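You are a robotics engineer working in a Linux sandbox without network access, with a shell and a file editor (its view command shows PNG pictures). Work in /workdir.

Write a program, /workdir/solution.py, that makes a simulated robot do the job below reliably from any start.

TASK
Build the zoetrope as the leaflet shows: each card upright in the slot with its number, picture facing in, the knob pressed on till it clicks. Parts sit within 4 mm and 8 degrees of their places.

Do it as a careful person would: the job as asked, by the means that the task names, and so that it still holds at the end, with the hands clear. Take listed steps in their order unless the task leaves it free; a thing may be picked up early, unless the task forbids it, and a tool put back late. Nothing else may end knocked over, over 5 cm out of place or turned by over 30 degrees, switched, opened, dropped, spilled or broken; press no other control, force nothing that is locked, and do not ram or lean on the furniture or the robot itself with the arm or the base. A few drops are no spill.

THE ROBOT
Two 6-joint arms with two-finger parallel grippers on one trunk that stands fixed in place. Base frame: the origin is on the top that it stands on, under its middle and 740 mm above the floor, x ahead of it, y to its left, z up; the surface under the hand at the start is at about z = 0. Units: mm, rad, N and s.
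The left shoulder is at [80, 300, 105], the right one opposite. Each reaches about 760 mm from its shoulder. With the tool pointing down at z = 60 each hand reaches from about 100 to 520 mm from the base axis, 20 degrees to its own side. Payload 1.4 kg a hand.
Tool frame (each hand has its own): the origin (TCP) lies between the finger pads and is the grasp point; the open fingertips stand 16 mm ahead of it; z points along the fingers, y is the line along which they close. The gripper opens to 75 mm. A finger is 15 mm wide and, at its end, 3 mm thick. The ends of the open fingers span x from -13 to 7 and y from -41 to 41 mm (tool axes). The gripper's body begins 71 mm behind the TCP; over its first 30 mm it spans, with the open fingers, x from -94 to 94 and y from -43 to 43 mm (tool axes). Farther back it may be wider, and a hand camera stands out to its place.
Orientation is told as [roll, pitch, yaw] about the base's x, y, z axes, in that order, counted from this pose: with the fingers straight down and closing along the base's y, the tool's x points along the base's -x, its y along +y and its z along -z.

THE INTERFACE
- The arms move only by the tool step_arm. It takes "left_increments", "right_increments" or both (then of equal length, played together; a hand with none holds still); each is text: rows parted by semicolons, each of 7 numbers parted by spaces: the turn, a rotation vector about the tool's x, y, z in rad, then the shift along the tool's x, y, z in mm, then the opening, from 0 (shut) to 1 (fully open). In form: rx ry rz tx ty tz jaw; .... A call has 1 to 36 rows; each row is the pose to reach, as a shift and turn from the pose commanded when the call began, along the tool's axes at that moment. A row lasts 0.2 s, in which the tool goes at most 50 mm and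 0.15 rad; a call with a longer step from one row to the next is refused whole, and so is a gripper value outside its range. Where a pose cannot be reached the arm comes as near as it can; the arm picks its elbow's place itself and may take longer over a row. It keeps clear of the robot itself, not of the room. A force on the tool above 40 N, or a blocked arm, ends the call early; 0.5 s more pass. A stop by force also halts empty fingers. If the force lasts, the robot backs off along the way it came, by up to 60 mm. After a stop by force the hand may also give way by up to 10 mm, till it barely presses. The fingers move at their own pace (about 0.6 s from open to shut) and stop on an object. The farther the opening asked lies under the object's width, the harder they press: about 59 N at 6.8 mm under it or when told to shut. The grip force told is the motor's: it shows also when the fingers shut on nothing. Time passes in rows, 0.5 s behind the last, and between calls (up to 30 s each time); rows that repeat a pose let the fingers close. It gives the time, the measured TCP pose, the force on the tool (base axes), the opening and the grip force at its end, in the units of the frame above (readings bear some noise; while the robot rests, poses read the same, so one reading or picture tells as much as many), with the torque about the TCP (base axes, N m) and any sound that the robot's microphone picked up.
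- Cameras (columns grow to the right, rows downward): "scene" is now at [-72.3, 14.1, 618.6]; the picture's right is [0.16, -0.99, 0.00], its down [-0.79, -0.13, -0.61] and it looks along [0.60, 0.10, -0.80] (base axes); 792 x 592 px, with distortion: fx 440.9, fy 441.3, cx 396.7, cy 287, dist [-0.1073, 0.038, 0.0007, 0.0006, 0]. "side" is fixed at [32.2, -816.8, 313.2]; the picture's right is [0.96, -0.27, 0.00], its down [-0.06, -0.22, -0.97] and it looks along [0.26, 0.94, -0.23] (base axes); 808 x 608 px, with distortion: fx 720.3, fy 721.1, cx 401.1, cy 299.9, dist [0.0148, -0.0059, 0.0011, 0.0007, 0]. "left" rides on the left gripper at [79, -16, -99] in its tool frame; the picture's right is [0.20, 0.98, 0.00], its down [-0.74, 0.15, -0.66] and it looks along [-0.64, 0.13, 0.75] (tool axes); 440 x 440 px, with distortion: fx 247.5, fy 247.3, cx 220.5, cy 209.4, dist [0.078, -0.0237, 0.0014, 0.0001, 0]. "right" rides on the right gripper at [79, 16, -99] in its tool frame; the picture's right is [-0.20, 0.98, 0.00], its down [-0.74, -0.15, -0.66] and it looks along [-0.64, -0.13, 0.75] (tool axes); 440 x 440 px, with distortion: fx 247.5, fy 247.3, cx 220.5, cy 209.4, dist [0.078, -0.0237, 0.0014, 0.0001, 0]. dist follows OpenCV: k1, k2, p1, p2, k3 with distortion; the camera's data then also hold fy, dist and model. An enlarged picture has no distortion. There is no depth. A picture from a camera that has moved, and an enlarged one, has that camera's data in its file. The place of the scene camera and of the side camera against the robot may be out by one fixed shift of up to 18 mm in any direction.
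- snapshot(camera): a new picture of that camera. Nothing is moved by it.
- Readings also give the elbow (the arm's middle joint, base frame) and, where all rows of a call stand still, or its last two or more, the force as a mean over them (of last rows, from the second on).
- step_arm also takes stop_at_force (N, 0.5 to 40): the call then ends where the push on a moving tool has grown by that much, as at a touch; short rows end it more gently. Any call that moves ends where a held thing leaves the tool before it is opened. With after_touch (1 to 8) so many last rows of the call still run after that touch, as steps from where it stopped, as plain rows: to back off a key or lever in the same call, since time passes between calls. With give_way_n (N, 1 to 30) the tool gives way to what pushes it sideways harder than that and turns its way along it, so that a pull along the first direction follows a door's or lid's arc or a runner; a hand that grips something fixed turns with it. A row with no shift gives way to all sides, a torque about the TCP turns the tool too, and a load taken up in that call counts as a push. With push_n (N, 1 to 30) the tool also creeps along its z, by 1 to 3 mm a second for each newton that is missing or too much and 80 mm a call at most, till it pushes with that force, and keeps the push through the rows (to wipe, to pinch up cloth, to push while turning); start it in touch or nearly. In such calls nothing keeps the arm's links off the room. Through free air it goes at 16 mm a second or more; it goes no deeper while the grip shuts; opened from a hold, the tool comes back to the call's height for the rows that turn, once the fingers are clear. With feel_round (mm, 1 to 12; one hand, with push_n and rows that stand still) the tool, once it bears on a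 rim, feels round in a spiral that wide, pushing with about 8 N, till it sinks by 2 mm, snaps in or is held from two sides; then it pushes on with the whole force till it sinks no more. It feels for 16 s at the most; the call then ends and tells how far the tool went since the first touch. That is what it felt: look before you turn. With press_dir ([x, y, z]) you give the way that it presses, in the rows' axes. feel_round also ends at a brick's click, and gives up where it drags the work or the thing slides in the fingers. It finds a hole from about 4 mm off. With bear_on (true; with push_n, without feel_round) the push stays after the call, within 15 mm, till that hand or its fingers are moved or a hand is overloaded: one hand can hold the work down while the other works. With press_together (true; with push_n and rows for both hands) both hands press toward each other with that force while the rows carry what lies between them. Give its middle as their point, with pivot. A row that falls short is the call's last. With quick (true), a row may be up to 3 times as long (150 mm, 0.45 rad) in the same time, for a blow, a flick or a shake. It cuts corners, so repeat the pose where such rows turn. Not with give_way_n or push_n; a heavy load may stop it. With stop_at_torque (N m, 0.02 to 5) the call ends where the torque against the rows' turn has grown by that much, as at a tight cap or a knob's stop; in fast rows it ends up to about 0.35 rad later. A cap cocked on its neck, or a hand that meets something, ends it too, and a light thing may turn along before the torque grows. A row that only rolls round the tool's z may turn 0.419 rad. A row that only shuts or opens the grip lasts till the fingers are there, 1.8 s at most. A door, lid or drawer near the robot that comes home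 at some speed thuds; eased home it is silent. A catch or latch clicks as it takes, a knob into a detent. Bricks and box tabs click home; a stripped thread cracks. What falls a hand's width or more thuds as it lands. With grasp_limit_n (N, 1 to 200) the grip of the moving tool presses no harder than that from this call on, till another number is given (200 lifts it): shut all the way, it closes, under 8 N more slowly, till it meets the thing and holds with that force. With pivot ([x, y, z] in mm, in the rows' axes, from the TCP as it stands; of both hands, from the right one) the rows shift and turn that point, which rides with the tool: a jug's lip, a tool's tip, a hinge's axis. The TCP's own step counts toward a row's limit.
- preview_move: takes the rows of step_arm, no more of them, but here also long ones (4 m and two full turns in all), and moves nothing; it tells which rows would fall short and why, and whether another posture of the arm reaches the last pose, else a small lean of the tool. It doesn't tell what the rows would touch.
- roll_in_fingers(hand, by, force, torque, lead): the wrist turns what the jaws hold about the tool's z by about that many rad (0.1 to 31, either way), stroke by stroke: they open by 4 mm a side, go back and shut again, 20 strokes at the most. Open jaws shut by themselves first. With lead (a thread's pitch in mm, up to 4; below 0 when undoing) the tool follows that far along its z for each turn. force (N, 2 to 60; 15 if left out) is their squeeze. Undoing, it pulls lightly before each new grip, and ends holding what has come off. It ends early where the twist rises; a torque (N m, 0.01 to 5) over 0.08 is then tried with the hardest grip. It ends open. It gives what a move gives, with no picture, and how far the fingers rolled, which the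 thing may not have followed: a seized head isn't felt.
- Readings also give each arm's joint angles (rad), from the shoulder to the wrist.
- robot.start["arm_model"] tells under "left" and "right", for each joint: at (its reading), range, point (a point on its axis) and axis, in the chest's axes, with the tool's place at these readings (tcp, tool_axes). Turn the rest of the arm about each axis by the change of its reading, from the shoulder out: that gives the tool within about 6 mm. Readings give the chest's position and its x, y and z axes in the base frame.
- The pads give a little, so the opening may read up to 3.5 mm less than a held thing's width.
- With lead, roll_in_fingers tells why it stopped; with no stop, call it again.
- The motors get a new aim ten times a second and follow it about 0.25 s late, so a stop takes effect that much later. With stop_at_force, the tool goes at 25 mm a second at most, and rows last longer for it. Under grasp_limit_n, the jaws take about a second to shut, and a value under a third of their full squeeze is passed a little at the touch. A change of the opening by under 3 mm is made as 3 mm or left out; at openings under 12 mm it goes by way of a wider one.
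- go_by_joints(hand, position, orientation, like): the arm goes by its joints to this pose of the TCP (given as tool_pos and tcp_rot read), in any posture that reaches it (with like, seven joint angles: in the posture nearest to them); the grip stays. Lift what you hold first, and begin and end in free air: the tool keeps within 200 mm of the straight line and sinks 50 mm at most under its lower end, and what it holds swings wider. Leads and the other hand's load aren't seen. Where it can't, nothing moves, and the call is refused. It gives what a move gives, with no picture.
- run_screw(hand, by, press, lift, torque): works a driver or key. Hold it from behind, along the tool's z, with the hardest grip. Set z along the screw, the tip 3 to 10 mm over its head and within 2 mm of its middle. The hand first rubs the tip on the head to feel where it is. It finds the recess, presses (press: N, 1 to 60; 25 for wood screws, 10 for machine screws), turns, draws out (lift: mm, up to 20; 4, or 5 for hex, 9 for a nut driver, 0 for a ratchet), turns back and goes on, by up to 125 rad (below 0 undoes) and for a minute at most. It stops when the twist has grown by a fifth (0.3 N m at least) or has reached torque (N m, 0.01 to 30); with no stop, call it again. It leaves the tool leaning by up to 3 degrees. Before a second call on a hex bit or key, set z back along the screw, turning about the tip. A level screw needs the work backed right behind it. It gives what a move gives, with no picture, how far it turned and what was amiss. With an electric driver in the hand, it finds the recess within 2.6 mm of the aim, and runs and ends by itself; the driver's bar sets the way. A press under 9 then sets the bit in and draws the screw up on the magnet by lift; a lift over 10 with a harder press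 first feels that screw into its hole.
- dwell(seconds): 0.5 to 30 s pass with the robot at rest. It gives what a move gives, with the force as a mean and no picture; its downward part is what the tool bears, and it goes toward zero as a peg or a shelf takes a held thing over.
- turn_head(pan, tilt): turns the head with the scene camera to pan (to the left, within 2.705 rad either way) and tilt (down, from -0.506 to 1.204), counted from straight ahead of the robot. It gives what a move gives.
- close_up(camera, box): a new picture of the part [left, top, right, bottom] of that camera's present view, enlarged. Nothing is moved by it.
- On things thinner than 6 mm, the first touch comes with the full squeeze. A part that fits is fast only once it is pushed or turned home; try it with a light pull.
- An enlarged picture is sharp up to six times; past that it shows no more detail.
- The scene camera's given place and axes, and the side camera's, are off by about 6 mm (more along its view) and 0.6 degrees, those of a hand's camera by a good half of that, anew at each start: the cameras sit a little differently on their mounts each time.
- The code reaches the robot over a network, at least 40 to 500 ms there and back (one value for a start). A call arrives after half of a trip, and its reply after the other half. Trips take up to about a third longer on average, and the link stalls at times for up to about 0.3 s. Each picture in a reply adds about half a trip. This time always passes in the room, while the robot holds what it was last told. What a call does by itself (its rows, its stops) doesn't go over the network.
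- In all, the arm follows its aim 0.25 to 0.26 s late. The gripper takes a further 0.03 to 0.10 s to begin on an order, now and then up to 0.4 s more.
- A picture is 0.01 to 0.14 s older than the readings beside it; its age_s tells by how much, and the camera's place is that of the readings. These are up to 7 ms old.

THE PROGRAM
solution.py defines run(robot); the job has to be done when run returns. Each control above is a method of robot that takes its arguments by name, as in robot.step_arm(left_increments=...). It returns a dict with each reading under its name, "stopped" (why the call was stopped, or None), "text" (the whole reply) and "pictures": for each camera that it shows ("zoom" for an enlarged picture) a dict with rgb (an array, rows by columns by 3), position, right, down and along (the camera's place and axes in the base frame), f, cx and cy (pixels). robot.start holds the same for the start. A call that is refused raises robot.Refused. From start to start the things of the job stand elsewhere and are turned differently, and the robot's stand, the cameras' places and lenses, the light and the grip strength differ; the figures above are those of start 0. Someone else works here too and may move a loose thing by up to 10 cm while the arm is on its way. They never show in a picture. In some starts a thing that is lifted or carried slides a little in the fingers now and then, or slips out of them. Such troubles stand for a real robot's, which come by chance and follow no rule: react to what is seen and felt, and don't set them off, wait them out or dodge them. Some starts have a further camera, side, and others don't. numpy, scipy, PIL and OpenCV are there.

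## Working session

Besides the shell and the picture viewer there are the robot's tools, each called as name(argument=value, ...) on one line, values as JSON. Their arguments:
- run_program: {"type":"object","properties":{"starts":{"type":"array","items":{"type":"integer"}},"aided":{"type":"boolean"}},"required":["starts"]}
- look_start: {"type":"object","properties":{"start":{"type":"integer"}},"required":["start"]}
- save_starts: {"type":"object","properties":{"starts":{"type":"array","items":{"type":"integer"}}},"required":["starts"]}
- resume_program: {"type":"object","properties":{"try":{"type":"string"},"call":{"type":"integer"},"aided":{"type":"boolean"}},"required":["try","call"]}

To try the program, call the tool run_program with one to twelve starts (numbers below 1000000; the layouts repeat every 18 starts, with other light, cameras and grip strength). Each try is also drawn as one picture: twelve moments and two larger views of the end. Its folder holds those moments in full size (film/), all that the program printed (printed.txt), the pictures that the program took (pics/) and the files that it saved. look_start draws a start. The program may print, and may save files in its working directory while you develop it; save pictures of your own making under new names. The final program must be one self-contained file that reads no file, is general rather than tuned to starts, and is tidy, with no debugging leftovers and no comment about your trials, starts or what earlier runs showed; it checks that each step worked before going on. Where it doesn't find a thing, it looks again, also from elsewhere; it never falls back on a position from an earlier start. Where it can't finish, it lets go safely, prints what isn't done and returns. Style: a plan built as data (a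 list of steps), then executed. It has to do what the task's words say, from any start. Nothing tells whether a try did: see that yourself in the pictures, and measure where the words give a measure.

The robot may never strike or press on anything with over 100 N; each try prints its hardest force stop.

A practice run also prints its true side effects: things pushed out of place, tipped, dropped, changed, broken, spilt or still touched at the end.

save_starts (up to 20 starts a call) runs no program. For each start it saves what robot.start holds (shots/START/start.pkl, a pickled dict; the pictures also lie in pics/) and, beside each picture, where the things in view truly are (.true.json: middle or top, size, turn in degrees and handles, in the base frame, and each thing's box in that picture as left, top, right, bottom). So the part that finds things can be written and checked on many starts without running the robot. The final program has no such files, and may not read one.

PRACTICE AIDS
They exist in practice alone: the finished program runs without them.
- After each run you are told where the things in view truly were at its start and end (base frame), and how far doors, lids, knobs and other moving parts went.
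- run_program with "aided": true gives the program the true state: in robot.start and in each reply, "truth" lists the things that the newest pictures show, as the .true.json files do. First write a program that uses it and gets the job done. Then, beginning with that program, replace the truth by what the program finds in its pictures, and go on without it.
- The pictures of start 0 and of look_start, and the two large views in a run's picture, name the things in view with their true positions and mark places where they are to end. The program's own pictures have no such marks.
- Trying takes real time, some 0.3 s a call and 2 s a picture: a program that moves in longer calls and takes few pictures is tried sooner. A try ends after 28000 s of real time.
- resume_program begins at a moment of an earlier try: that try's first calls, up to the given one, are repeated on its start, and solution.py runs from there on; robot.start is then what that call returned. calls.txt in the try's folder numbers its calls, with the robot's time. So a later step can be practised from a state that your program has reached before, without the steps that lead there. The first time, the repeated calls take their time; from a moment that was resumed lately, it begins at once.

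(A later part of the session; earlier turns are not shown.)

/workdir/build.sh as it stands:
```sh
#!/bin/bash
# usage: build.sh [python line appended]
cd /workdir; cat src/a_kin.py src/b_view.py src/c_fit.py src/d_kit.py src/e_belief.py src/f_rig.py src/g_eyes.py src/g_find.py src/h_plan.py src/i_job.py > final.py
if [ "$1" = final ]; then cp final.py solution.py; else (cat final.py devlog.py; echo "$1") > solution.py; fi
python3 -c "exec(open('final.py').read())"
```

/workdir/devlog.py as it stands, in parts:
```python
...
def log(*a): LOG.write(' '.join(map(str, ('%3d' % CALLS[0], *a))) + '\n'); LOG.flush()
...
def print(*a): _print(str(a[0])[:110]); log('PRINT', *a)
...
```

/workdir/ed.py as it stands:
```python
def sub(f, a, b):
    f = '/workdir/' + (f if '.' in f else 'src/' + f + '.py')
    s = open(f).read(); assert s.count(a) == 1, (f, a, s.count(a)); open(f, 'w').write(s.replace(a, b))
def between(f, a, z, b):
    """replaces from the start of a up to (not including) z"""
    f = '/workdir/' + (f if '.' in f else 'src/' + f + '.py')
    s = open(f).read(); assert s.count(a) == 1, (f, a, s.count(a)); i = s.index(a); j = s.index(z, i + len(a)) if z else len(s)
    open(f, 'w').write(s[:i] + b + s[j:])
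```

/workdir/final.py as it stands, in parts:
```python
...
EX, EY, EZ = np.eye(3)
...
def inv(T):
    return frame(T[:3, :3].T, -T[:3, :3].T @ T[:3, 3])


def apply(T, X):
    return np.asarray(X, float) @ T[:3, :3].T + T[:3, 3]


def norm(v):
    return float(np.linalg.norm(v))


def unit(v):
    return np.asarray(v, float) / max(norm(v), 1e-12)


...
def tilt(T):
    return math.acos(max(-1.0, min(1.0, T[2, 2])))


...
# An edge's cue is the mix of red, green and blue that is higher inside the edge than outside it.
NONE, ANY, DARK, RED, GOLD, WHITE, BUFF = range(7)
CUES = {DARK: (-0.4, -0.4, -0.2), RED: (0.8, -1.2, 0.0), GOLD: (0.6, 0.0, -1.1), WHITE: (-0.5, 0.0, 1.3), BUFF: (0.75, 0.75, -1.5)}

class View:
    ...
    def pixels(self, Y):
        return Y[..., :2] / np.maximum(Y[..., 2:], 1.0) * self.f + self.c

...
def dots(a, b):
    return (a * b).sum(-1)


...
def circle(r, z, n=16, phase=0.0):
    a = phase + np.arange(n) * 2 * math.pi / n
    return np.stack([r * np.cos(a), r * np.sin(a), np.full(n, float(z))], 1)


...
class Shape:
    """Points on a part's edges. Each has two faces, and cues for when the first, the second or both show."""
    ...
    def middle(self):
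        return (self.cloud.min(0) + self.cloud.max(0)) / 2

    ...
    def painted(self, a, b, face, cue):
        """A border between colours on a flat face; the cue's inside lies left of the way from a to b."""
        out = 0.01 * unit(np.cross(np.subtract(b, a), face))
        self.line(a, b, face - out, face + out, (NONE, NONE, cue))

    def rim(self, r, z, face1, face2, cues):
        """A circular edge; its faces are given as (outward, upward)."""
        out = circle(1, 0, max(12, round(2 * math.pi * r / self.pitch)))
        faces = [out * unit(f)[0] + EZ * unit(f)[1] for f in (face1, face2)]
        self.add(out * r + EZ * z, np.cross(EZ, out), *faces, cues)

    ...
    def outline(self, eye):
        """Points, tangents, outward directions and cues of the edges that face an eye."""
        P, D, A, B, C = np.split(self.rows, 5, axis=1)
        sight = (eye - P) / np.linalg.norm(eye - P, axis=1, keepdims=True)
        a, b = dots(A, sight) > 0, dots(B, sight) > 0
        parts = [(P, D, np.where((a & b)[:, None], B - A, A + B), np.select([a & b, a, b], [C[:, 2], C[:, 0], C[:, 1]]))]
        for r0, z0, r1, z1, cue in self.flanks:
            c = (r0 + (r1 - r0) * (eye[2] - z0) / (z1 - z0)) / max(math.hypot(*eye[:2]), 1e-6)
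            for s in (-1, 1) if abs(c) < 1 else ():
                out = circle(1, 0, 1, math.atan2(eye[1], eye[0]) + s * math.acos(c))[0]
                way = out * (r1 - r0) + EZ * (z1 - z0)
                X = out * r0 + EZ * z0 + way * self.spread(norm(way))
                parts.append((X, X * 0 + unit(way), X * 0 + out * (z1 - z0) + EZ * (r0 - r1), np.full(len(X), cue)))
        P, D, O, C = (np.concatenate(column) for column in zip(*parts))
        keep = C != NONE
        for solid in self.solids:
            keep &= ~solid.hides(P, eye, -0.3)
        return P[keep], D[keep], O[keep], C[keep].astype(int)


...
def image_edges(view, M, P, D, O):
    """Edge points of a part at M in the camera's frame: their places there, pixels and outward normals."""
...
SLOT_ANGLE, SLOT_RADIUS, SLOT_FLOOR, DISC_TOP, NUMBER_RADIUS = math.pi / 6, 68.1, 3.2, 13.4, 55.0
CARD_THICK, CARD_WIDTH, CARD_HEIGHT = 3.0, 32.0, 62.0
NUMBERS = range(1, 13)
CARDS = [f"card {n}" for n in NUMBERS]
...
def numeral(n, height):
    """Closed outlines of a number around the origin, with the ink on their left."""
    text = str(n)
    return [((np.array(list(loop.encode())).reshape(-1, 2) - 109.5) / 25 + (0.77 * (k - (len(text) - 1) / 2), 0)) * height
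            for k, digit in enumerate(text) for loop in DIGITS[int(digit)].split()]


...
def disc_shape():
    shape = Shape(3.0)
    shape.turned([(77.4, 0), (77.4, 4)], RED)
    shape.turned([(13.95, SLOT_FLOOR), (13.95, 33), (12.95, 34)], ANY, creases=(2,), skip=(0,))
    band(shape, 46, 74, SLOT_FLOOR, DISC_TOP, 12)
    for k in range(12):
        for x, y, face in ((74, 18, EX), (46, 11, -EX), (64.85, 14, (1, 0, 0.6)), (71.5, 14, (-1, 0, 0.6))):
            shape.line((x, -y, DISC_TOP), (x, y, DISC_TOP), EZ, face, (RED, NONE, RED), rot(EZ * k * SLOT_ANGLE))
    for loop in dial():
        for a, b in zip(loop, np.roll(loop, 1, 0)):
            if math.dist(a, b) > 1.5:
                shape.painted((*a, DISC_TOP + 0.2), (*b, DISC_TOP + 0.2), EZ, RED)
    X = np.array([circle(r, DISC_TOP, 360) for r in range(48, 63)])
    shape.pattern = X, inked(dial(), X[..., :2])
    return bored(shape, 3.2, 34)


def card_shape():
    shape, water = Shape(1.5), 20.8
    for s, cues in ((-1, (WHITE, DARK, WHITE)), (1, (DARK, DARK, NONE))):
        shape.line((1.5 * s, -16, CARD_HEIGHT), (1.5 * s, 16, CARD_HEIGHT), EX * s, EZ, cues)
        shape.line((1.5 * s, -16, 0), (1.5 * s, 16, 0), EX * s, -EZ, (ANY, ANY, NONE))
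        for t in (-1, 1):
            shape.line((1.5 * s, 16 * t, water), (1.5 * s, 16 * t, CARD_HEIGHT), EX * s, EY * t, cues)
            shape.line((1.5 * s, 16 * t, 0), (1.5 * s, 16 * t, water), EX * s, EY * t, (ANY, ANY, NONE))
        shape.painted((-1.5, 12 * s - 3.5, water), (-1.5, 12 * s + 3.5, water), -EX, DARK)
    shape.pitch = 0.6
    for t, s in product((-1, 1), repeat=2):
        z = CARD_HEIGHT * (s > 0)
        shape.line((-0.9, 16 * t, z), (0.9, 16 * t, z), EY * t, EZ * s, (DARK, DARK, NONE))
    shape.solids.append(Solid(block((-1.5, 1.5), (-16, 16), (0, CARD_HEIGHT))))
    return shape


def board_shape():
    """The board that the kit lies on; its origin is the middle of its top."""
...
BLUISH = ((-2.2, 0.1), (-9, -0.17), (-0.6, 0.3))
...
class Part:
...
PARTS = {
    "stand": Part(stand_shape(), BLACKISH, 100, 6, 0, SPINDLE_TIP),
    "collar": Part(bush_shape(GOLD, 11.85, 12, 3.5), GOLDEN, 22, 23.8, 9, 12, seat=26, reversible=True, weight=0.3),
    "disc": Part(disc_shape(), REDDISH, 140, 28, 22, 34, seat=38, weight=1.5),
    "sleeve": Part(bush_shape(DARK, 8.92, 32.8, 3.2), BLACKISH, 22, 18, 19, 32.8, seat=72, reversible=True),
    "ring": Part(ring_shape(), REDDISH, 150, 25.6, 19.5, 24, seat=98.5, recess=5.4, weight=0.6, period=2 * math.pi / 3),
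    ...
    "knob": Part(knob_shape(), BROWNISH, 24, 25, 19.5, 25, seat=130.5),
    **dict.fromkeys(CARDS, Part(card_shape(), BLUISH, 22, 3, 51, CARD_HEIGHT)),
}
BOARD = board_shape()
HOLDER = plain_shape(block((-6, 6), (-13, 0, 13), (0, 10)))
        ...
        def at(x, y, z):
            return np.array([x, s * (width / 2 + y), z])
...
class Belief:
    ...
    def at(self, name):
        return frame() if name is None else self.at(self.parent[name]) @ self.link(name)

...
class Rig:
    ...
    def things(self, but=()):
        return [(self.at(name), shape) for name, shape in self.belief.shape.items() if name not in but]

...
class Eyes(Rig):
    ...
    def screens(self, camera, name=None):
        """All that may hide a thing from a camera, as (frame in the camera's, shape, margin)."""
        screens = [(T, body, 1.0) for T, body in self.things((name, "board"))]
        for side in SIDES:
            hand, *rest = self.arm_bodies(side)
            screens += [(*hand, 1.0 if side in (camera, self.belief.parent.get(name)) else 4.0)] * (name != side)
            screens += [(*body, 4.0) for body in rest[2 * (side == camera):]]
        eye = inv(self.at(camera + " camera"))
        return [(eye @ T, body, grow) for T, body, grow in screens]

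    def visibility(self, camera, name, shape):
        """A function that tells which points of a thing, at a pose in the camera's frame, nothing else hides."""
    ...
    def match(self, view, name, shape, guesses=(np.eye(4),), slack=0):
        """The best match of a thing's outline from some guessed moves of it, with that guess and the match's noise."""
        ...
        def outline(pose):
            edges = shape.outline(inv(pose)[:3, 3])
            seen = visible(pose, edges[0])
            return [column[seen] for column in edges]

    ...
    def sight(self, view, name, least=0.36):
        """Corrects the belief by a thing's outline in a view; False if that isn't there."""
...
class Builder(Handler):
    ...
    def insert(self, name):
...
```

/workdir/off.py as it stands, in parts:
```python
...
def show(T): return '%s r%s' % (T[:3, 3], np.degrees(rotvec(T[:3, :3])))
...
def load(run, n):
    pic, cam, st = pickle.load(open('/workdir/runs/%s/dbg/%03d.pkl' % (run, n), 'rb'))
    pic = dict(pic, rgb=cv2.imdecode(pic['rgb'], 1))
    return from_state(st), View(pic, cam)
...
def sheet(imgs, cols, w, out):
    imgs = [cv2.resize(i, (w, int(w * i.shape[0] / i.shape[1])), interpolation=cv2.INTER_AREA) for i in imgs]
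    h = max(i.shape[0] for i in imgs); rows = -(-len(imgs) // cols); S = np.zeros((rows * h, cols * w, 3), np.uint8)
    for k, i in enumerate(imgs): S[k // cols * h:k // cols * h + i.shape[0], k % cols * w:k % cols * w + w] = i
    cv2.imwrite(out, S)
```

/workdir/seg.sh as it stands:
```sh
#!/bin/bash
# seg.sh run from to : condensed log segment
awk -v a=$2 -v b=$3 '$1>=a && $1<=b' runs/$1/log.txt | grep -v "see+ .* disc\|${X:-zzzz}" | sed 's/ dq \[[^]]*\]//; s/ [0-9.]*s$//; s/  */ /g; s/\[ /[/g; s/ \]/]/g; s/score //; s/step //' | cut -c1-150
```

```bash
cd /workdir && cat > e1.py <<'EOF'
from ed import *
sub('b_view', '''        a, b = dots(A, sight) > 0, dots(B, sight) > 0
''', '''        grazing = 0.25 * (dots(A, B) > 0.99)
        a, b = dots(A, sight) > grazing, dots(B, sight) > grazing
''')
sub('b_view', '''    def rim(self, r, z, face1''', '''    def printed(self, loop, face, cue):
        for a, b in zip(loop, np.roll(loop, -1, 0)):
            if math.dist(a, b) > 1.5:
                self.painted(a, b, face, cue)

    def rim(self, r, z, face1''')
sub('d_kit', '''        for a, b in zip(loop, np.roll(loop, 1, 0)):
            if math.dist(a, b) > 1.5:
                shape.painted((*a, DISC_TOP + 0.2), (*b, DISC_TOP + 0.2), EZ, RED)
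''', '''        shape.printed(np.insert(loop[::-1], 2, DISC_TOP + 0.2, axis=1), EZ, RED)
''')
sub('d_kit', '''def card_shape():
    shape, water = Shape(1.5), 20.8
''', '''def card_number(n, s):
    """The outlines of the number on a card's front (s = -1) or back (s = 1), and the height of their middle."""
    return (numeral(n, 13.4), 52.5) if s < 0 else (numeral(n, 17.2 if n < 10 else 15.2), 48.6)


def card_shape(n=None):
    shape, water = Shape(2.5), 20.8
    for s, cue in ((-1, DARK), (1, WHITE)) if n else ():
        loops, z = card_number(n, s)
        for loop in loops:
            shape.printed(np.insert(loop * (s, 1) + (0, z), 0, 1.5 * s, axis=1), EX * s, cue)
    shape.pitch = 1.5
''')
sub('d_kit', '''    **dict.fromkeys(CARDS, Part(card_shape(), BLUISH, 22, 3, 51, CARD_HEIGHT)),
}
BOARD = board_shape()''', '''    **{name: Part(card_shape(n), BLUISH, 22, CARD_THICK, 51, CARD_HEIGHT) for name, n in zip(CARDS, NUMBERS)},
}
BOARD, ANY_CARD = board_shape(), card_shape()''')
sub('g_eyes', '''        screens = [(T, body, 1.0) for T, body in self.things((name, "board"))]
''', '''        mirrored = (HOLDER, PARTS["disc"].shape) if name in CARDS and name in self.belief.shape and tilt(self.at(name)) < 0.6 else ()
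        screens = [(T, body, 6.0 if body in mirrored else 1.0) for T, body in self.things((name, "board"))]
''')
sub('g_eyes', '''        """All that may hide a thing from a camera, as (frame in the camera's, shape, margin)."""''',
'''        """All that may hide a thing from a camera, or be mirrored in a glossy card, as (frame in the camera's, shape, margin)."""''')
EOF
python3 e1.py && ./build.sh "" && cat > t50.py <<'EOF'
# compare plain / numbered card shapes on logged pictures
from off import *
import re
run = sys.argv[1]; rows = []
for l in open(f'runs/{run}/log.txt'):
    m = re.match(r'\s*(\d+)\s+see (\w+) (card \d+) (score ([\d.]+)|nothing)', l)
    if m: rows.append((int(m[1]), m[2], m[3], float(m[5] or 0)))
pics = sorted(int(os.path.basename(p)[:3]) for p in glob.glob(f'runs/{run}/dbg/*.pkl'))
out = []
for n, cam, name, sc in rows[::int(sys.argv[2])]:
    for p in [p for p in pics if p <= n][::-1][:3]:
        s, v = load(run, p)
        if v.camera == cam: break
    if name not in s.belief.shape: continue
    if s.belief.parent.get('disc') == 'stand': s.sight(v, 'disc')
    e = s.belief.between(name, cam + ' camera')[0][:3, 3] - PARTS[name].shape.middle
    a = s.match(v, name, ANY_CARD)[0]; b = s.match(v, name, PARTS[name].shape)[0]
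    if a and b: out.append((p, unit(e)[0], sc, a.score, b.score, a.count, b.count, norm((inv(a.M) @ b.M)[:3, 3]), cam == 'scene'))
out = np.array(out); np.set_printoptions(precision=2)
for lo, hi in ((-1, -.6), (-.6, -.25), (-.25, .25), (.25, .6), (.6, 1)):
    for scene in (0, 1):
        o = out[(out[:, 1] > lo) & (out[:, 1] <= hi) & (out[:, 8] == scene)]
        if len(o): print(lo, hi, 'scene' if scene else 'hand ', len(o), 'mean', o[:, 2:8].mean(0), 'min', o[:, 2:5].min(0), 'maxd', o[:, 7].max().round(2), int(o[o[:, 4].argmin(), 0]))
EOF
python3 t50.py 016_start24 1 & python3 t50.py 017_start3 1 > /tmp/b.txt; wait; cat /tmp/b.txt
```

```text
-1 -0.6 scene 3 mean [ 0.66  0.6   0.62 64.   72.    0.14] min [0.6  0.57 0.57] maxd 0.21 530
-0.6 -0.25 scene 10 mean [ 0.7   0.68  0.68 63.   65.    0.1 ] min [0.56 0.54 0.54] maxd 0.29 311
-0.25 0.25 hand  133 mean [ 0.7   0.71  0.71 53.05 53.05  0.  ] min [0.4  0.39 0.39] maxd 0.0 198
-0.25 0.25 scene 11 mean [ 0.66  0.7   0.7  53.73 53.73  0.  ] min [0.42 0.44 0.44] maxd 0.0 474
0.25 0.6 scene 25 mean [ 0.68  0.71  0.71 60.56 63.52  0.51] min [0.11 0.11 0.18] maxd 5.34 443
0.6 1 hand  28 mean [ 0.41  0.39  0.4  73.   78.32  0.43] min [0.08 0.02 0.02] maxd 1.98 255
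-1 -0.6 hand  25 mean [  0.6    0.59   0.59  98.68 102.44   0.03] min [0.38 0.35 0.35] maxd 0.29 293
-1 -0.6 scene 3 mean [  0.94   0.94   0.95 135.   159.     0.08] min [0.93 0.93 0.94] maxd 0.11 369
-0.6 -0.25 hand  1 mean [  0.83   0.83   0.81 142.   166.     0.21] min [0.83 0.83 0.81] maxd 0.21 338
-0.6 -0.25 scene 6 mean [ 0.93  0.93  0.94 89.17 93.33  0.13] min [0.89 0.89 0.9 ] maxd 0.81 312
-0.25 0.25 hand  20 mean [  0.71   0.73   0.73 116.6  116.6    0.  ] min [0.02 0.02 0.02] maxd 0.0 427
-0.25 0.25 scene 4 mean [ 0.91  0.92  0.92 72.   72.    0.  ] min [0.87 0.86 0.86] maxd 0.0 502
0.25 0.6 scene 3 mean [ 0.7   0.7   0.74 67.33 90.67  0.45] min [0.61 0.6  0.7 ] maxd 0.56 428
0.6 1 hand  2 mean [  0.39   0.4    0.56  70.5  103.5    0.31] min [0.24 0.24 0.46] maxd 0.55 517
```

```bash
cd /workdir && grep "see left card" runs/016_start24/log.txt | awk '{print $1":"$5":"$7}' | tr '\n' ' '; cat ov.py
```

```text
161:2:0.80/0.80 180:3:0.75/0.76 188:3:0.69/0.48 196:3:0.11/0.09 200:3:0.26/0.24 204:3:0.13/0.19 208:3:0.12/0.15 214:3:0.17/0.11 218:3:0.18/0.20 222:3:0.16/0.18 226:3:0.10/0.13 232:3:0.08/0.11 236:3:0.13/0.14 240:3:0.14/0.15 244:3:0.08/0.12 255:3:0.20/0.12 259:3:0.10/0.08 263:3:0.55/0.47 283:4:0.69/0.66 302:5:0.51/0.30 341:6:0.75/0.74 347:6:0.71/0.45 369:7:0.71/0.53 394:8:0.81/0.80 413:9:0.49/0.25 444:10:0.09/0.14 448:10:0.71/0.78 452:10:0.74/0.72 471:11:0.66/0.48 490:12:0.75/0.65 # ov.py run name width cols pic:statepic ... : overlay of the belief (as it was at picture statepic) on picture pic, cropped
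from off import *
run, name, w, cols = sys.argv[1], sys.argv[2], int(sys.argv[3]), int(sys.argv[4]); imgs = []
for a in sys.argv[5:]:
    n, *m = map(int, a.split(':'))
    s, v = load(run, n)
    if m:
        s2 = load(run, m[0])[0]; s.belief.place[name] = s2.belief.place[name]
    if 'disc' in s.belief.shape and s.belief.parent['disc'] == 'stand': s.sight(v, 'disc')
    M = s.belief.between(v.camera + ' camera', name)[0]; shape = PARTS[name].shape
    uv = v.pixels(apply(M, shape.cloud)); c = (uv.min(0) + uv.max(0)) / 2; h = np.ptp(uv, axis=0).max() * 0.62 + 4
    k = w / (2 * h); A = np.array([[k, 0, -(c[0] - h) * k], [0, k, -(c[1] - h) * k]])
    img = cv2.warpAffine(v.rgb[..., ::-1], A, (w, w), flags=cv2.INTER_CUBIC); img = (255 * (img / 255.) ** 0.7).astype(np.uint8)
    e = shape.outline(inv(M)[:3, 3]); p = image_edges(v, M, *e[:3])[1][s.visibility(v.camera, name, shape)(M, e[0])]
    for q in p @ A[:, :2].T + A[:, 2]: cv2.circle(img, tuple(np.round(q * 8).astype(int)), 7, (0, 255, 0), -1, cv2.LINE_AA, 3)
    cv2.putText(img, a, (3, 14), 0, 0.5, (255, 255, 0)); imgs.append(img)
    print(a, show(s.belief.place[name]))
sheet(imgs, cols, w, 'v/m.png')
```

```bash
cd /workdir && python3 ov.py 016_start24 "card 3" 300 4 180:182 188:190 196:198 263:265 && cp v/m.png v/a.png; python3 ov.py 016_start24 "card 9" 300 1 413:415 && cp v/m.png v/b.png;  python3 ov.py 016_start24 "card 10" 300 2 444:445 443:445 && cp v/m.png v/c.png; python3 ov.py 016_start24 "card 5" 300 1 302:304; python3 -c "
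import cv2, numpy as np
r=lambda n: cv2.imread('v/%s.png'%n)
cv2.imwrite('v/m.png', np.vstack([r('a'), np.hstack([r('b'), r('c'), r('m')])]))"
```

```text
180:182 [16.2  0.5 61.7] r[-118.3 -119.4   17.5]
188:190 [15.3 -0.1 62.2] r[-118.8 -118.9   16.5]
196:198 [ 2.9 -0.6 64. ] r[-123.4 -129.7    1.7]
263:265 [14.7 -0.2 60.2] r[-118.3 -118.7   17.3]
413:415 [17.3 -0.3 59.4] r[-116.4 -116.2   20.5]
302:304 [12.3 -0.1 61.4] r[-120.2 -119.9   14.5]Traceback (most recent call last):
  File "/workdir/ov.py", line 8, in <module>
    s2 = load(run, m[0])[0]; s.belief.place[name] = s2.belief.place[name]
         ~~~~^^^^^^^^^^^
  File "/workdir/off.py", line 15, in load
    pic, cam, st = pickle.load(open('/workdir/runs/%s/dbg/%03d.pkl' % (run, n), 'rb'))
                               ~~~~^^^^^^^^^^^^^^^^^^^^^^^^^^^^^^^^^^^^^^^^^^^^^^^^^^
FileNotFoundError: [Errno 2] No such file or directory: '/workdir/runs/016_start24/dbg/445.pkl'
[ WARN:0@0.015] global loadsave.cpp:275 findDecoder imread_('v/c.png'): can't open/read file: check file path/integrity
Traceback (most recent call last):
  File "<string>", line 4, in <module>
    cv2.imwrite('v/m.png', np.vstack([r('a'), np.hstack([r('b'), r('c'), r('m')])]))
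                                              ~~~~~~~~~^^^^^^^^^^^^^^^^^^^^^^^^^^
ValueError: all the input arrays must have same number of dimensions, but the array at index 0 has 3 dimension(s) and the array at index 1 has 1 dimension(s)
```

View /workdir/v/m.png

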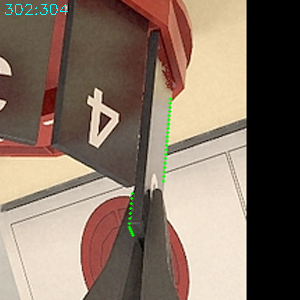

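```bash
cd /workdir && cat > ov2.py <<'EOF'
# ov2.py run width cols n:cam:name ... : re-run sight offline on the newest picture of that camera up to call n, cropped overlay
from off import *
run, w, cols = sys.argv[1], int(sys.argv[2]), int(sys.argv[3]); imgs = []
pics = sorted(int(os.path.basename(p)[:-4]) for p in glob.glob(f'runs/{run}/dbg/*.pkl'))
for a in sys.argv[4:]:
    n, cam, name = a.split(':'); name = 'card ' + name if name.isdigit() else name
    for p in [p for p in pics if p <= int(n)][::-1]:
        s, v = load(run, p)
        if v.camera[0] == cam: break
    base = 'disc' if s.belief.parent.get('disc') == 'stand' and name in CARDS else 'stand'
    s.sight(v, base); shape = PARTS[name].shape; s.belief.shape[name] = shape
    m = s.match(v, name, shape)[0]; M0 = s.belief.between(v.camera + ' camera', name)[0]; ok = s.sight(v, name)
    M = s.belief.between(v.camera + ' camera', name)[0]
    uv = v.pixels(apply(M, shape.cloud)); c = (uv.min(0) + uv.max(0)) / 2; h = np.ptp(uv, axis=0).max() * float(os.environ.get('Z', 0.7)) + 4
    k = w / (2 * h); A = np.array([[k, 0, -(c[0] - h) * k], [0, k, -(c[1] - h) * k]])
    img = cv2.warpAffine(v.rgb[..., ::-1], A, (w, w), flags=cv2.INTER_CUBIC); img = (255 * (img / 255.) ** 0.7).astype(np.uint8)
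    e = shape.outline(inv(M)[:3, 3]); q = image_edges(v, M, *e[:3])[1][s.visibility(v.camera, name, shape)(M, e[0])]
    for q in q @ A[:, :2].T + A[:, 2]: cv2.circle(img, tuple(np.round(q * 8).astype(int)), 7, (0, 255, 0) if ok else (255, 0, 255), -1, cv2.LINE_AA, 3)
    cv2.putText(img, '%d %s %.2f n%d' % (p, name, m.score if m else 0, m.count if m else 0), (3, 14), 0, 0.5, (255, 255, 0)); imgs.append(img)
    print(a, p, show(inv(M0) @ M))
sheet(imgs, cols, w, 'v/m.png')
EOF
python3 ov2.py 016_start24 300 4 180:l:3 188:l:3 196:l:3 263:l:3 413:l:9 444:l:10 302:l:5 394:l:8
```

```text
180:l:3 180 [ 0.8 -3.4  0.5] r[-2.5 -0.2 -0.8]
188:l:3 188 [ 0.6 -0.4  1.3] r[-0.4 -0.4 -0.3]
196:l:3 196 [ 0.6 11.3  2.5] r[13.9  0.1 -0. ]
263:l:3 263 [1.2 2.2 3.5] r[-0.  -0.1 -0.2]
413:l:9 413 [-0.   0.2  0.1] r[ 0.  -0.   0.1]
444:l:10 444 [0. 0. 0.] r[0. 0. 0.]
302:l:5 302 [0.2 0.9 0.6] r[ 0.  -0.2  0.4]
394:l:8 394 [ 0.3 -0.2 -2.7] r[-1.1 -0.3 -0.3]
```

View /workdir/v/m.png

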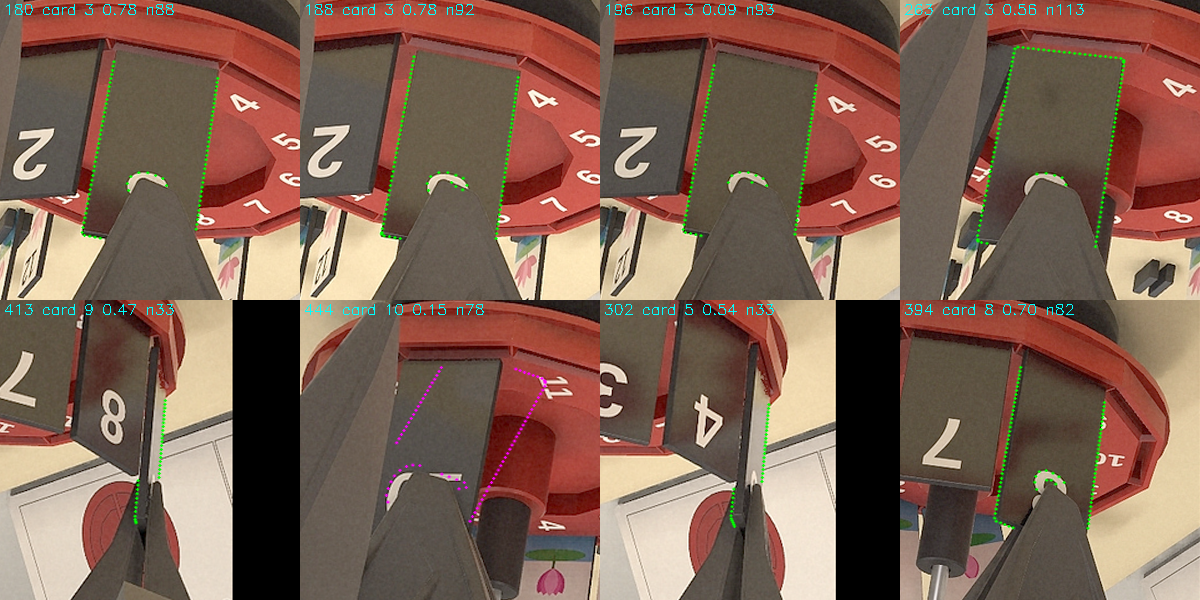

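```bash
cd /workdir && cat > e2.py <<'EOF'
from ed import *
sub('b_view', '''NONE, ANY, DARK, RED, GOLD, WHITE, BUFF = range(7)
CUES = {DARK: (-0.4, -0.4, -0.2), RED: (0.8, -1.2, 0.0), GOLD: (0.6, 0.0, -1.1), WHITE: (-0.5, 0.0, 1.3), BUFF: (0.75, 0.75, -1.5)}''',
'''NONE, ANY, DARK, SLATE, RED, GOLD, WHITE, BUFF = range(8)
CUES = {DARK: (-0.4, -0.4, -0.2), SLATE: (-1.5, 0.6, 0.0), RED: (0.8, -1.2, 0.0), GOLD: (0.6, 0.0, -1.1),
        WHITE: (-0.5, 0.0, 1.3), BUFF: (0.75, 0.75, -1.5)}''')
sub('d_kit', '((-1, (WHITE, DARK, WHITE)), (1, (DARK, DARK, NONE)))', '((-1, (WHITE, SLATE, WHITE)), (1, (SLATE, SLATE, NONE)))')
sub('d_kit', 'EY * t, EZ * s, (DARK, DARK, NONE))', 'EY * t, EZ * s, (SLATE, SLATE, NONE))')
EOF
python3 e2.py && ./build.sh "" && (python3 t50.py 016_start24 1 & python3 t50.py 017_start3 1 > /tmp/b.txt; wait; cat /tmp/b.txt); grep -h "SKEW" runs/017*/log.txt | cut -c1-100; grep -c SKEW runs/017*/log.txt
```

```text
-1 -0.6 scene 3 mean [ 0.66  0.6   0.62 64.   72.    0.15] min [0.6  0.56 0.57] maxd 0.26 530
-0.6 -0.25 scene 10 mean [ 0.7   0.68  0.68 63.   64.9   0.09] min [0.56 0.54 0.54] maxd 0.3 311
-0.25 0.25 hand  133 mean [ 0.7   0.73  0.73 53.08 53.08  0.  ] min [0.4  0.37 0.37] maxd 0.0 446
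-0.25 0.25 scene 11 mean [ 0.66  0.76  0.76 53.09 53.09  0.  ] min [0.42 0.55 0.55] maxd 0.0 195
0.25 0.6 scene 26 mean [ 0.69  0.78  0.78 59.27 62.23  0.57] min [0.11 0.12 0.17] maxd 5.06 443
0.6 1 hand  27 mean [ 0.41  0.47  0.46 72.   78.07  0.5 ] min [0.08 0.09 0.04] maxd 4.81 259
-1 -0.6 hand  25 mean [  0.6    0.59   0.59  98.64 102.44   0.03] min [0.38 0.34 0.34] maxd 0.33 293
-1 -0.6 scene 3 mean [  0.94   0.94   0.94 135.   159.     0.08] min [0.93 0.93 0.94] maxd 0.11 369
-0.6 -0.25 hand  1 mean [  0.83   0.86   0.84 142.   166.     0.2 ] min [0.83 0.86 0.84] maxd 0.2 338
-0.6 -0.25 scene 6 mean [ 0.93  0.94  0.94 89.33 93.5   0.13] min [0.89 0.89 0.9 ] maxd 0.81 312
-0.25 0.25 hand  20 mean [  0.71   0.73   0.73 116.65 116.65   0.  ] min [0.02 0.01 0.01] maxd 0.0 427
-0.25 0.25 scene 4 mean [ 0.91  0.92  0.92 82.   82.    0.  ] min [0.87 0.88 0.88] maxd 0.0 502
0.25 0.6 scene 3 mean [ 0.7   0.86  0.88 67.67 90.67  0.22] min [0.61 0.75 0.81] maxd 0.29 428
0.6 1 hand  2 mean [  0.39   0.93   0.92  70.5  103.5    0.24] min [0.24 0.91 0.88] maxd 0.39 517
477 SKEW card 2 1.91 [2.7 0.9 5.2] r[ 1.9 -1.7 -0.8]
276 SKEW card 2 3.10 [ 0.3 -1.1  8. ] r[-4.8  3.7  4.4]
279 SKEW card 2 3.20 [ 0.3 -1.2  8.3] r[-5.   3.8  4.5]
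306 SKEW card 2 3.13 [ 0.2 -1.1  8.1] r[-4.8  3.8  5. ]
309 SKEW card 2 3.28 [ 0.3 -2.   8.5] r[-5.3  4.6  8.1]
332 SKEW card 2 3.68 [ 0.3 -1.5  9.5] r[-5.7  4.7  5.5]
335 SKEW card 2 3.49 [ 0.3 -1.2  9.1] r[-5.1  4.4  5.6]
runs/017_start0/log.txt:0
runs/017_start1/log.txt:1
runs/017_start10/log.txt:6
runs/017_start3/log.txt:0
```

```bash
cd /workdir && ./seg.sh 017_start10 270 280 | grep -v " disc" | cut -c1-110; ./seg.sh 017_start1 474 481 | grep -v " disc"| cut -c1-110; grep " 29[0-9] .*see \|^29[0-9] .*see " runs/017_start3/log.txt | cut -c1-70 | head -5
```

```text
271 see right card 2 0.36/0.39 n 28 sur 0.2 [0.1 -0. -0.2] [-0.2 0.1 -0.1]
271 see+ right card 2 0.55/0.30 n 43 sur 19.1 [-5.9 -5.6 13.5] [-10.7 9.2 -1.3]
271 see scene card 2 0.63/0.51 n 57 sur 1.0 [0.5 0.1 -0.4] [-0.6 0.1 -0.3]
271 see+ scene card 2 0.64/0.52 n 57 sur 0.1 [0.2 -0. -0.] [-0.6 0.2 -0.4]
271 rel card 2 [-0. 0.2 0.8] r[0.7 -0.1 -0.7] 0.89
272 grip left 15.2 -> 15.2 0.2
273 drive left by [0.3 -0.1 30.] short [1.4 -0.5 0.3] F [2.5, -1.1, 1.7] w 15.2
276 see right card 2 0.52/0.42 n 58 sur 0.2 [-0.3 -0.4 0.2] [-0.3 0.2 0.]
276 see+ right card 2 0.53/0.42 n 63 sur 4.4 [0. -0.5 0.6] [6.4 -3.7 3.9]
276 see scene card 2 0.67/0.53 n 61 sur 0.9 [0.3 0.1 -0.3] [-0. -0. -0.7]
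276 see+ scene card 2 0.84/0.84 n 75 sur 9.9 [0.7 2.7 8.4] [-7.1 0.4 4.8]
276 SKEW card 2 3.10 [0.3 -1.1 8.] r[-4.8 3.7 4.4]
279 see right card 2 0.29/0.21 n 44 sur 8.5 [0.7 0.4 -1.1] [2. 5.2 0.1]
279 see+ right card 2 0.47/0.27 n 55 sur 4.9 [-0.1 0.8 6.9] [-1.2 5.5 -3.7]
279 see scene card 2 0.85/0.85 n 73 sur 0.2 [-0.4 -0.2 0.9] [0.1 -0.2 0.1]
279 SKEW card 2 3.20 [0.3 -1.2 8.3] r[-5. 3.8 4.5]
279 PICK card 2 left cost 7.6 lean 10 at [302. 263.8 60.] q [-0.1 -0.2 2. 1.2 0.2 1.3] to [301.7 262.6 51.8] [
280 drive left by [-5.8 0.9 18.7] short [0.7 0.2 0.4] F [-1.1, -0.3, -2.1] w 18.1
474 TEXT stops so far: 1, the hardest at 44 N ['stopped', 'text', 'stops so far', 'pictures']
474 drive right by [0.3 -0.2 30.] short [-0.4 -1.4 -1.1] F [-2.9, -4.1, -3.4] w 15.2
477 see left card 2 0.90/0.91 n 103 sur 3.8 [-1.1 1.5 1.1] [2.3 1.1 -1.6]
477 see scene card 2 nothing
477 see+ scene card 2 nothing
477 see right card 2 0.52/0.34 n 94 sur 8.2 [0.1 -1.2 1.2] [0.8 1. -1.1]
477 see+ right card 2 0.66/0.49 n 100 sur 9.7 [1.8 -2.5 5.4] [0.7 -1.5 0.5]
477 see left card 3 0.85/0.85 n 110 sur 27.4 [-1.7 5. 3.] [-2.4 -1.2 4.5]
477 see+ left card 3 0.84/0.84 n 111 sur 7.8 [-1.1 4.3 2.9] [-2.6 -1.4 5.1]
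477 see left card 4 nothing
477 see+ left card 4 nothing
477 see scene card 4 nothing
477 see+ scene card 4 nothing
477 SKEW card 2 1.91 [2.7 0.9 5.2] r[1.9 -1.7 -0.8]
477 skew card 3 0.66 [-0.3 1.9 0.9] r[1.7 -2.2 4.5]
477 skew card 4 0.00 [0. 0. 0.] r[0. 0. 0.]
480 see left card 2 0.88/0.88 n 80 sur 22.1 [-0.6 1.5 -4.1] [-1.8 0.2 -0.1]
480 see+ left card 2 0.91/0.89 n 68 sur 3.6 [-1.6 2.8 -4.6] [-0.1 1.8 0.5]
480 see scene card 2 nothing
480 see+ scene card 2 nothing
480 skew card 2 0.47 [2.6 1.3 0.9] r[0.9 -3.4 -0.8]
480 skew card 3 0.66 [-0.3 1.8 1.] r[1.7 -2.3 4.5]
480 skew card 4 0.00 [0. 0. 0.] r[0. 0. 0.]
480 SAVED 11 real 1639 sim 795 cpu 273
481 TEXT stops so far: 1, the hardest at 44 N ['stopped', 'text', 'stops so far', 'pictures']
481 drive left by [-68.7 368.8 52.6] short [0.8 2.8 -1.5] F [-0.4, -1.4, -3.6] w 74.5
293   see scene disc score 0.30/0.31 n 750 sur 4.8 step [0.2 0.2 0. ] 
293   see left disc score 0.55/0.50 n 406 sur 16.4 step [-1.4 -0.4 -0.
293   see right disc score 0.56/0.57 n 594 sur 13.9 step [ 0.1  0.6 -0
293   see right card 2 score 0.38/0.25 n 73 sur 3.3 step [-2.4 -0.9  2
297   see scene disc score 0.32/0.32 n 757 sur 3.9 step [ 0.  -0.   0.
```

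```bash
cd /workdir && python3 ov2.py 017_start10 300 4 276:r:2 276:s:2 271:r:2 271:s:2; cp v/m.png v/a.png; python3 ov2.py 017_start1 300 2 477:r:2 477:l:3;  cp v/m.png v/b.png; python3 ov2.py 017_start3 300 2 293:r:2 293:s:disc; python3 -c "
import cv2, numpy as np
r=lambda n: cv2.imread('v/%s.png'%n)
cv2.imwrite('v/m.png', np.vstack([r('a'), np.hstack([r('b'), r('m')])]))"
```

```text
276:r:2 276 [0.1 0.4 0.2] r[ 0.3  0.  -0.3]
276:s:2 274 [-0.   0.2 -0.2] r[ 0.4 -0.1 -0.8]
271:r:2 271 [0. 0. 0.] r[0. 0. 0.]
271:s:2 269 [-0.   0.4 -0.1] r[ 0.7  0.  -0.2]
477:r:2 477 [ 0.6 -0.3  1.2] r[-0.4  3.9 -0.8]
477:l:3 476 [-0.4  1.6  0.7] r[ 1.2 -2.3  4.3]
293:r:2 293 [0. 0. 0.] r[0. 0. 0.]
293:s:disc 291 [ 0. -0.  0.] r[-0.3  0.3 -8. ]
```

View /workdir/v/m.png

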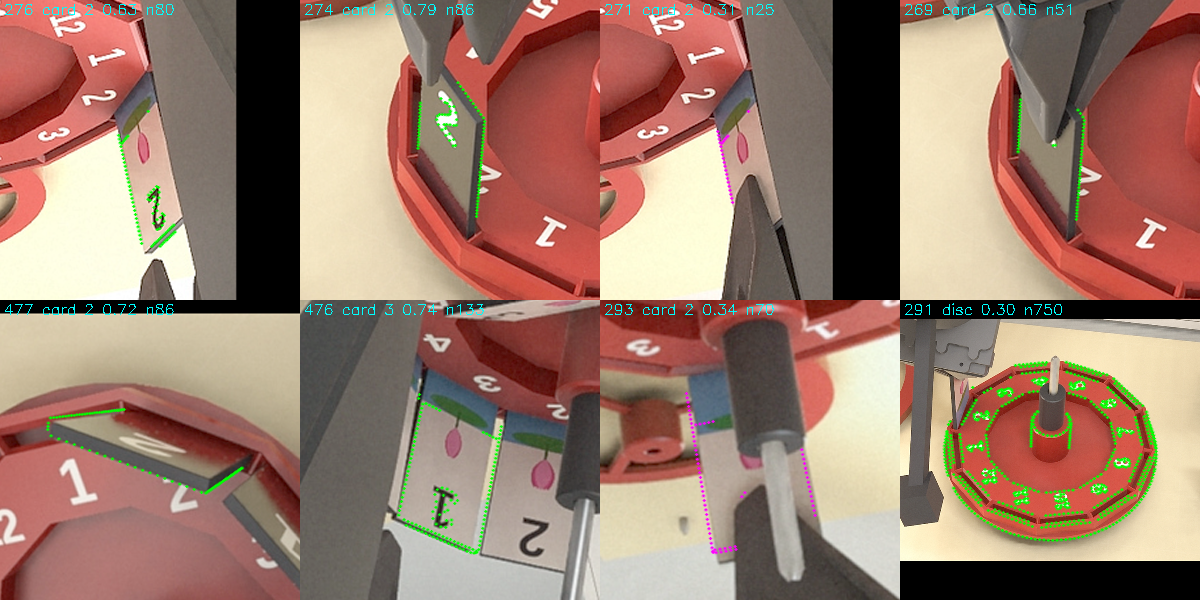

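```bash
cd /workdir && awk '$1>=262 && $1<=302' runs/017_start3/log.txt | sed 's/ dq \[[^]]*\]//; s/ [0-9.]*s$//; s/  */ /g; s/\[ /[/g; s/ \]/]/g; s/score //; s/step //' | grep -v TEXT | cut -c1-110
```

```text
264 see scene disc 0.68/0.66 n 671 sur 6.3 [-0.4 -0.6 0.5] [0.3 0. -0.]
264 see left disc 0.57/0.54 n 473 sur 0.7 [-0.2 0.2 -0.1] [0.2 -0.1 0.]
264 see right disc 0.62/0.61 n 586 sur 2.0 [-0. -0.3 -0.] [0.3 0. 0.]
264 see right card 2 0.51/0.48 n 107 sur 0.1 [-0. -0. -0.] [-0.2 -0. 0.1]
264 see+ right card 2 0.54/0.41 n 96 sur 14.7 [-16.2 -0.1 2.6] [-0.1 18.9 0.8]
264 rel card 2 [-1.3 -0.3 12.9] r[-0. 0.6 -0.1] 0.64
265 drive left by [-0.3 0.6 -0.2] short [-0.4 0.5 -0.1] F [-2.8, 1.7, -1.5] w 2.3
268 see scene disc 0.68/0.66 n 669 sur 3.8 [-0.4 -0.5 0.6] [0.1 0. -0.]
268 see left disc 0.56/0.53 n 472 sur 1.2 [-0.2 0.1 -0.1] [0.1 -0. -0.]
268 see right disc 0.61/0.61 n 586 sur 0.9 [-0. -0.3 -0.] [0.1 -0. 0.]
268 see right card 2 0.49/0.46 n 108 sur 0.1 [-0. -0. 0.] [-0.2 0. 0.1]
268 see+ right card 2 0.49/0.45 n 107 sur 0.2 [-0. 0. -0.] [-0.6 0. 0.3]
268 rel card 2 [-1.3 -0.4 12.9] r[0. 0.8 -0.] 0.62
269 drive left by [-0.4 0.4 -0.2] short [0.6 0. 0.9] F [-2.1, 3.0, -2.0] w 2.3
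272 see scene disc 0.68/0.67 n 663 sur 1.7 [-0.3 -0.3 0.3] [0. 0. 0.]
272 see left disc 0.56/0.52 n 466 sur 15.6 [-0.9 -1.3 -0.4] [0. -0. -0.]
272 see+ left disc 0.55/0.52 n 465 sur 5.8 [-0.8 -1.4 -0.5] [0.1 -0.1 -0.]
272 see right disc 0.61/0.61 n 585 sur 0.2 [-0. -0.1 -0.] [0.1 0. -0.]
272 see right card 2 0.50/0.48 n 106 sur 0.3 [0.3 0.2 -0.2] [-0.4 -0.1 0.]
272 see+ right card 2 0.62/0.64 n 84 sur 14.8 [-15.9 -0.7 2.8] [-0.4 18.9 0.6]
272 rel card 2 [0.9 -0.2 12.] r[0.1 0.4 0.2] 0.62
273 drive left by [-0.4 -1.4 -11.5] short [-7.6 -1.1 -6.7] F [0.2, 1.1, 11.1] w 2.3
276 see scene disc 0.25/0.25 n 650 sur 2.6 [0. 0.1 -0.] [-0.3 0.2 -2.1]
276 see+ scene disc 0.66/0.66 n 655 sur 18.1 [-0.5 -0.3 0.7] [-1.1 0.3 -0.7]
276 see+ scene disc 0.39/0.39 n 653 sur 8.0 [-0.6 -0.4 0.6] [-1.5 0.5 -6.7]
276 see left disc 0.46/0.43 n 399 sur 30.1 [-2.9 -0.7 -1.2] [-1. 0.9 -0.7]
276 see+ left disc 0.56/0.51 n 396 sur 11.9 [-3.1 -0.9 -1.1] [-1.5 1.1 -1.1]
276 see right disc 0.59/0.60 n 582 sur 5.7 [0.4 -0. 1.7] [-0.1 -0.4 -0.1]
276 see right card 2 0.53/0.58 n 118 sur 2.0 [0.9 2.3 -0.8] [0.7 -0.2 -0.1]
276 see+ right card 2 0.54/0.61 n 119 sur 1.7 [0.9 2.5 -0.6] [1.9 -0.3 -0.4]
276 rel card 2 [3.2 -0.5 11.2] r[-3.6 -2.9 10.5] 0.62
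276 PRINT stand card 2 in its slot: the card 2 doesn't go into its slot
277 drive left by [0.4 0.2 35.] short [0. 0.3 -0.5] F [-3.1, 3.1, -2.9] w 2.3
278 drive left by [7.2 25.3 -15.7] short [0.5 1.4 0.1] F [0.0, -0.6, -0.6] w 2.3
281 see scene disc 0.71/0.71 n 793 sur 25.1 [-0.4 -0.3 0.8] [1.3 -0.5 0.6]
281 see+ scene disc 0.73/0.73 n 791 sur 2.9 [-0.1 -0.3 0.4] [1.8 -0.7 0.8]
281 see left disc 0.55/0.50 n 393 sur 4.7 [1.8 0.3 0.8] [0.8 -0.5 0.1]
281 see+ left disc 0.57/0.52 n 392 sur 1.3 [1.7 0.3 0.7] [0.9 -0.6 0.2]
281 see right disc 0.59/0.60 n 589 sur 12.9 [-0. -0.5 0.1] [0.8 -0.3 0.1]
281 see right card 2 0.43/0.46 n 105 sur 0.7 [-0. 1.4 0.2] [0.6 0.2 -0.7]
281 see+ right card 2 0.43/0.48 n 104 sur 0.5 [-0. 1.2 0.3] [0.6 0.1 -1.1]
281 see scene card 2 0.92/0.92 n 117 sur 4.2 [2.6 1.3 -2.5] [1.8 -0.4 -1.9]
281 see left card 2 0.69/0.65 n 120 sur 2.3 [1.3 -0.4 -0.6] [-0.4 0. -0.3]
281 see+ left card 2 0.73/0.47 n 83 sur 9.1 [8.1 0.2 10.5] [1. -1.3 -1.5]
282 drive left by [-5.4 -23.4 -11.9] short [0. 0.1 0.1] F [-1.4, 2.5, -0.6] w 2.3
285 see scene disc 0.72/0.71 n 749 sur 4.6 [-0.2 -0.1 0.5] [0.5 -0.2 0.]
285 see left disc 0.54/0.50 n 461 sur 2.0 [-0.6 -1. -0.1] [0.2 -0.2 0.]
285 see+ left disc 0.54/0.51 n 460 sur 0.8 [-0.6 -1. -0.2] [0.3 -0.3 0.]
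285 see right disc 0.60/0.61 n 586 sur 3.2 [0.1 -0.3 0.1] [0.4 -0.2 -0.]
285 see right card 2 0.42/0.50 n 98 sur 3.5 [-2.6 0.6 2.1] [0.1 0.3 0.1]
285 see+ right card 2 0.42/0.50 n 98 sur 0.4 [-2.6 0.7 2.1] [0.4 0.2 0.1]
285 see scene card 2 0.91/0.74 n 116 sur 0.5 [0.2 0.3 -1.] [0.1 -0.1 -0.]
285 rel card 2 [1.4 -0.3 12.4] r[-0.3 0. 0.1] 1.51
286 drive left by [-0.2 -1.3 0.4] short [-0.4 -0.4 0.3] F [-3.4, 3.6, -1.9] w 2.3
289 see scene disc 0.71/0.70 n 750 sur 1.2 [-0.2 -0. 0.4] [0.2 -0.1 0.]
289 see left disc 0.56/0.52 n 463 sur 2.2 [-0.6 -0.1 -0.1] [0. -0. -0.]
289 see right disc 0.62/0.63 n 586 sur 1.0 [0. -0.2 0.1] [0.2 -0.1 -0.]
289 see right card 2 0.44/0.51 n 98 sur 2.9 [-1.7 0.7 2.1] [0.1 0.2 0.1]
289 see+ right card 2 0.44/0.51 n 98 sur 0.4 [-1.7 0.9 2.1] [0.4 0.2 0.2]
289 see scene card 2 0.90/0.64 n 116 sur 0.1 [0.5 0.1 -0.6] [0. -0.1 0.]
289 rel card 2 [0.7 -0.7 12.5] r[-0. 0.1 0.1] 1.56
290 drive left by [-0.9 -0.8 -12.] short [-6.8 -0.4 -4.6] F [0.9, 0.3, 9.2] w 2.3
293 see scene disc 0.30/0.31 n 750 sur 4.8 [0.2 0.2 0.] [-0.4 0.1 -2.8]
293 see+ scene disc 0.68/0.68 n 744 sur 16.1 [0. 0. 0.2] [-1. 0.2 -0.2]
293 see+ scene disc 0.70/0.70 n 751 sur 9.5 [-0.3 -0.1 0.5] [-1.4 0.4 -8.1]
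293 see left disc 0.55/0.50 n 406 sur 16.4 [-1.4 -0.4 -0.8] [-1. 0.5 -0.4]
293 see+ left disc 0.55/0.50 n 407 sur 3.4 [-1.4 -0.5 -0.8] [-1.3 0.6 -0.6]
293 see right disc 0.56/0.57 n 594 sur 13.9 [0.1 0.6 -0.2] [-0.8 0.1 -0.3]
293 see right card 2 0.38/0.25 n 73 sur 3.3 [-2.4 -0.9 2.6] [-0.1 0.2 0.1]
293 see+ right card 2 0.39/0.25 n 73 sur 3.6 [4.9 -2. 3.4] [-1.8 -8.2 -0.]
293 rel card 2 [2.8 0.3 7.7] r[-2.2 -1.7 9.] 1.92
294 drive left by [2.1 -0.4 -6.2] short [-8.6 1.3 -5.5] F [-1.7, 1.4, 10.6] w 2.3
297 see scene disc 0.32/0.32 n 757 sur 3.9 [0. -0. 0.2] [-0.3 -0.1 -3.7]
297 see+ scene disc 0.68/0.68 n 749 sur 6.8 [-0.1 -0.2 0.4] [-0.7 0.1 0.1]
297 see+ scene disc 0.64/0.64 n 752 sur 9.8 [-0.2 -0.2 0.4] [-0.9 0. -8.6]
297 see left disc 0.57/0.52 n 409 sur 4.4 [-0.3 -0.2 -0.7] [-0.6 0.4 -0.2]
297 see right disc 0.57/0.57 n 590 sur 6.9 [0. 0.3 0.1] [-0.6 0.1 -0.2]
297 see right card 2 0.56/0.57 n 81 sur 3.2 [-3. -0.4 2.7] [0. 0.9 -0.1]
297 see+ right card 2 0.59/0.60 n 80 sur 4.8 [-10.1 1.4 3.] [1.8 9.3 -1.1]
297 see scene card 2 0.94/0.93 n 87 sur 1.0 [0.5 -0.1 -0.9] [-0.4 -0. 0.3]
297 rel card 2 [1.3 2.5 10.2] r[-1.6 -1. 9.] 0.38
298 drive left by [3.8 -1. 3.2] short [-0.7 -0.9 -0.1] F [-4.5, 1.2, -2.3] w 2.3
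301 see scene disc 0.67/0.67 n 754 sur 17.2 [-0.2 -0.2 0.3] [1. -0.3 0.1]
301 see+ scene disc 0.69/0.69 n 754 sur 1.6 [-0.1 -0.1 0.2] [1.4 -0.4 0.2]
301 see left disc 0.56/0.53 n 471 sur 12.3 [1.8 0.5 1.5] [1. -0.5 0.3]
301 see right disc 0.58/0.59 n 595 sur 12.0 [-0.1 -0.6 0.2] [0.7 -0.3 0.1]
301 see right card 2 0.73/0.70 n 80 sur 0.9 [-0.8 -0.7 0.8] [0.1 0.6 -0.1]
301 see scene card 2 0.92/0.89 n 93 sur 4.8 [0.9 -0.8 -0.5] [-0. -0. 0.2]
301 rel card 2 [-0.2 1.4 10.3] r[0.6 1.4 -0.3] 0.34
302 drive left by [0.1 -1.4 2.2] short [-0.3 0.7 -0.4] F [1.2, 0.3, -0.8] w 2.3
```

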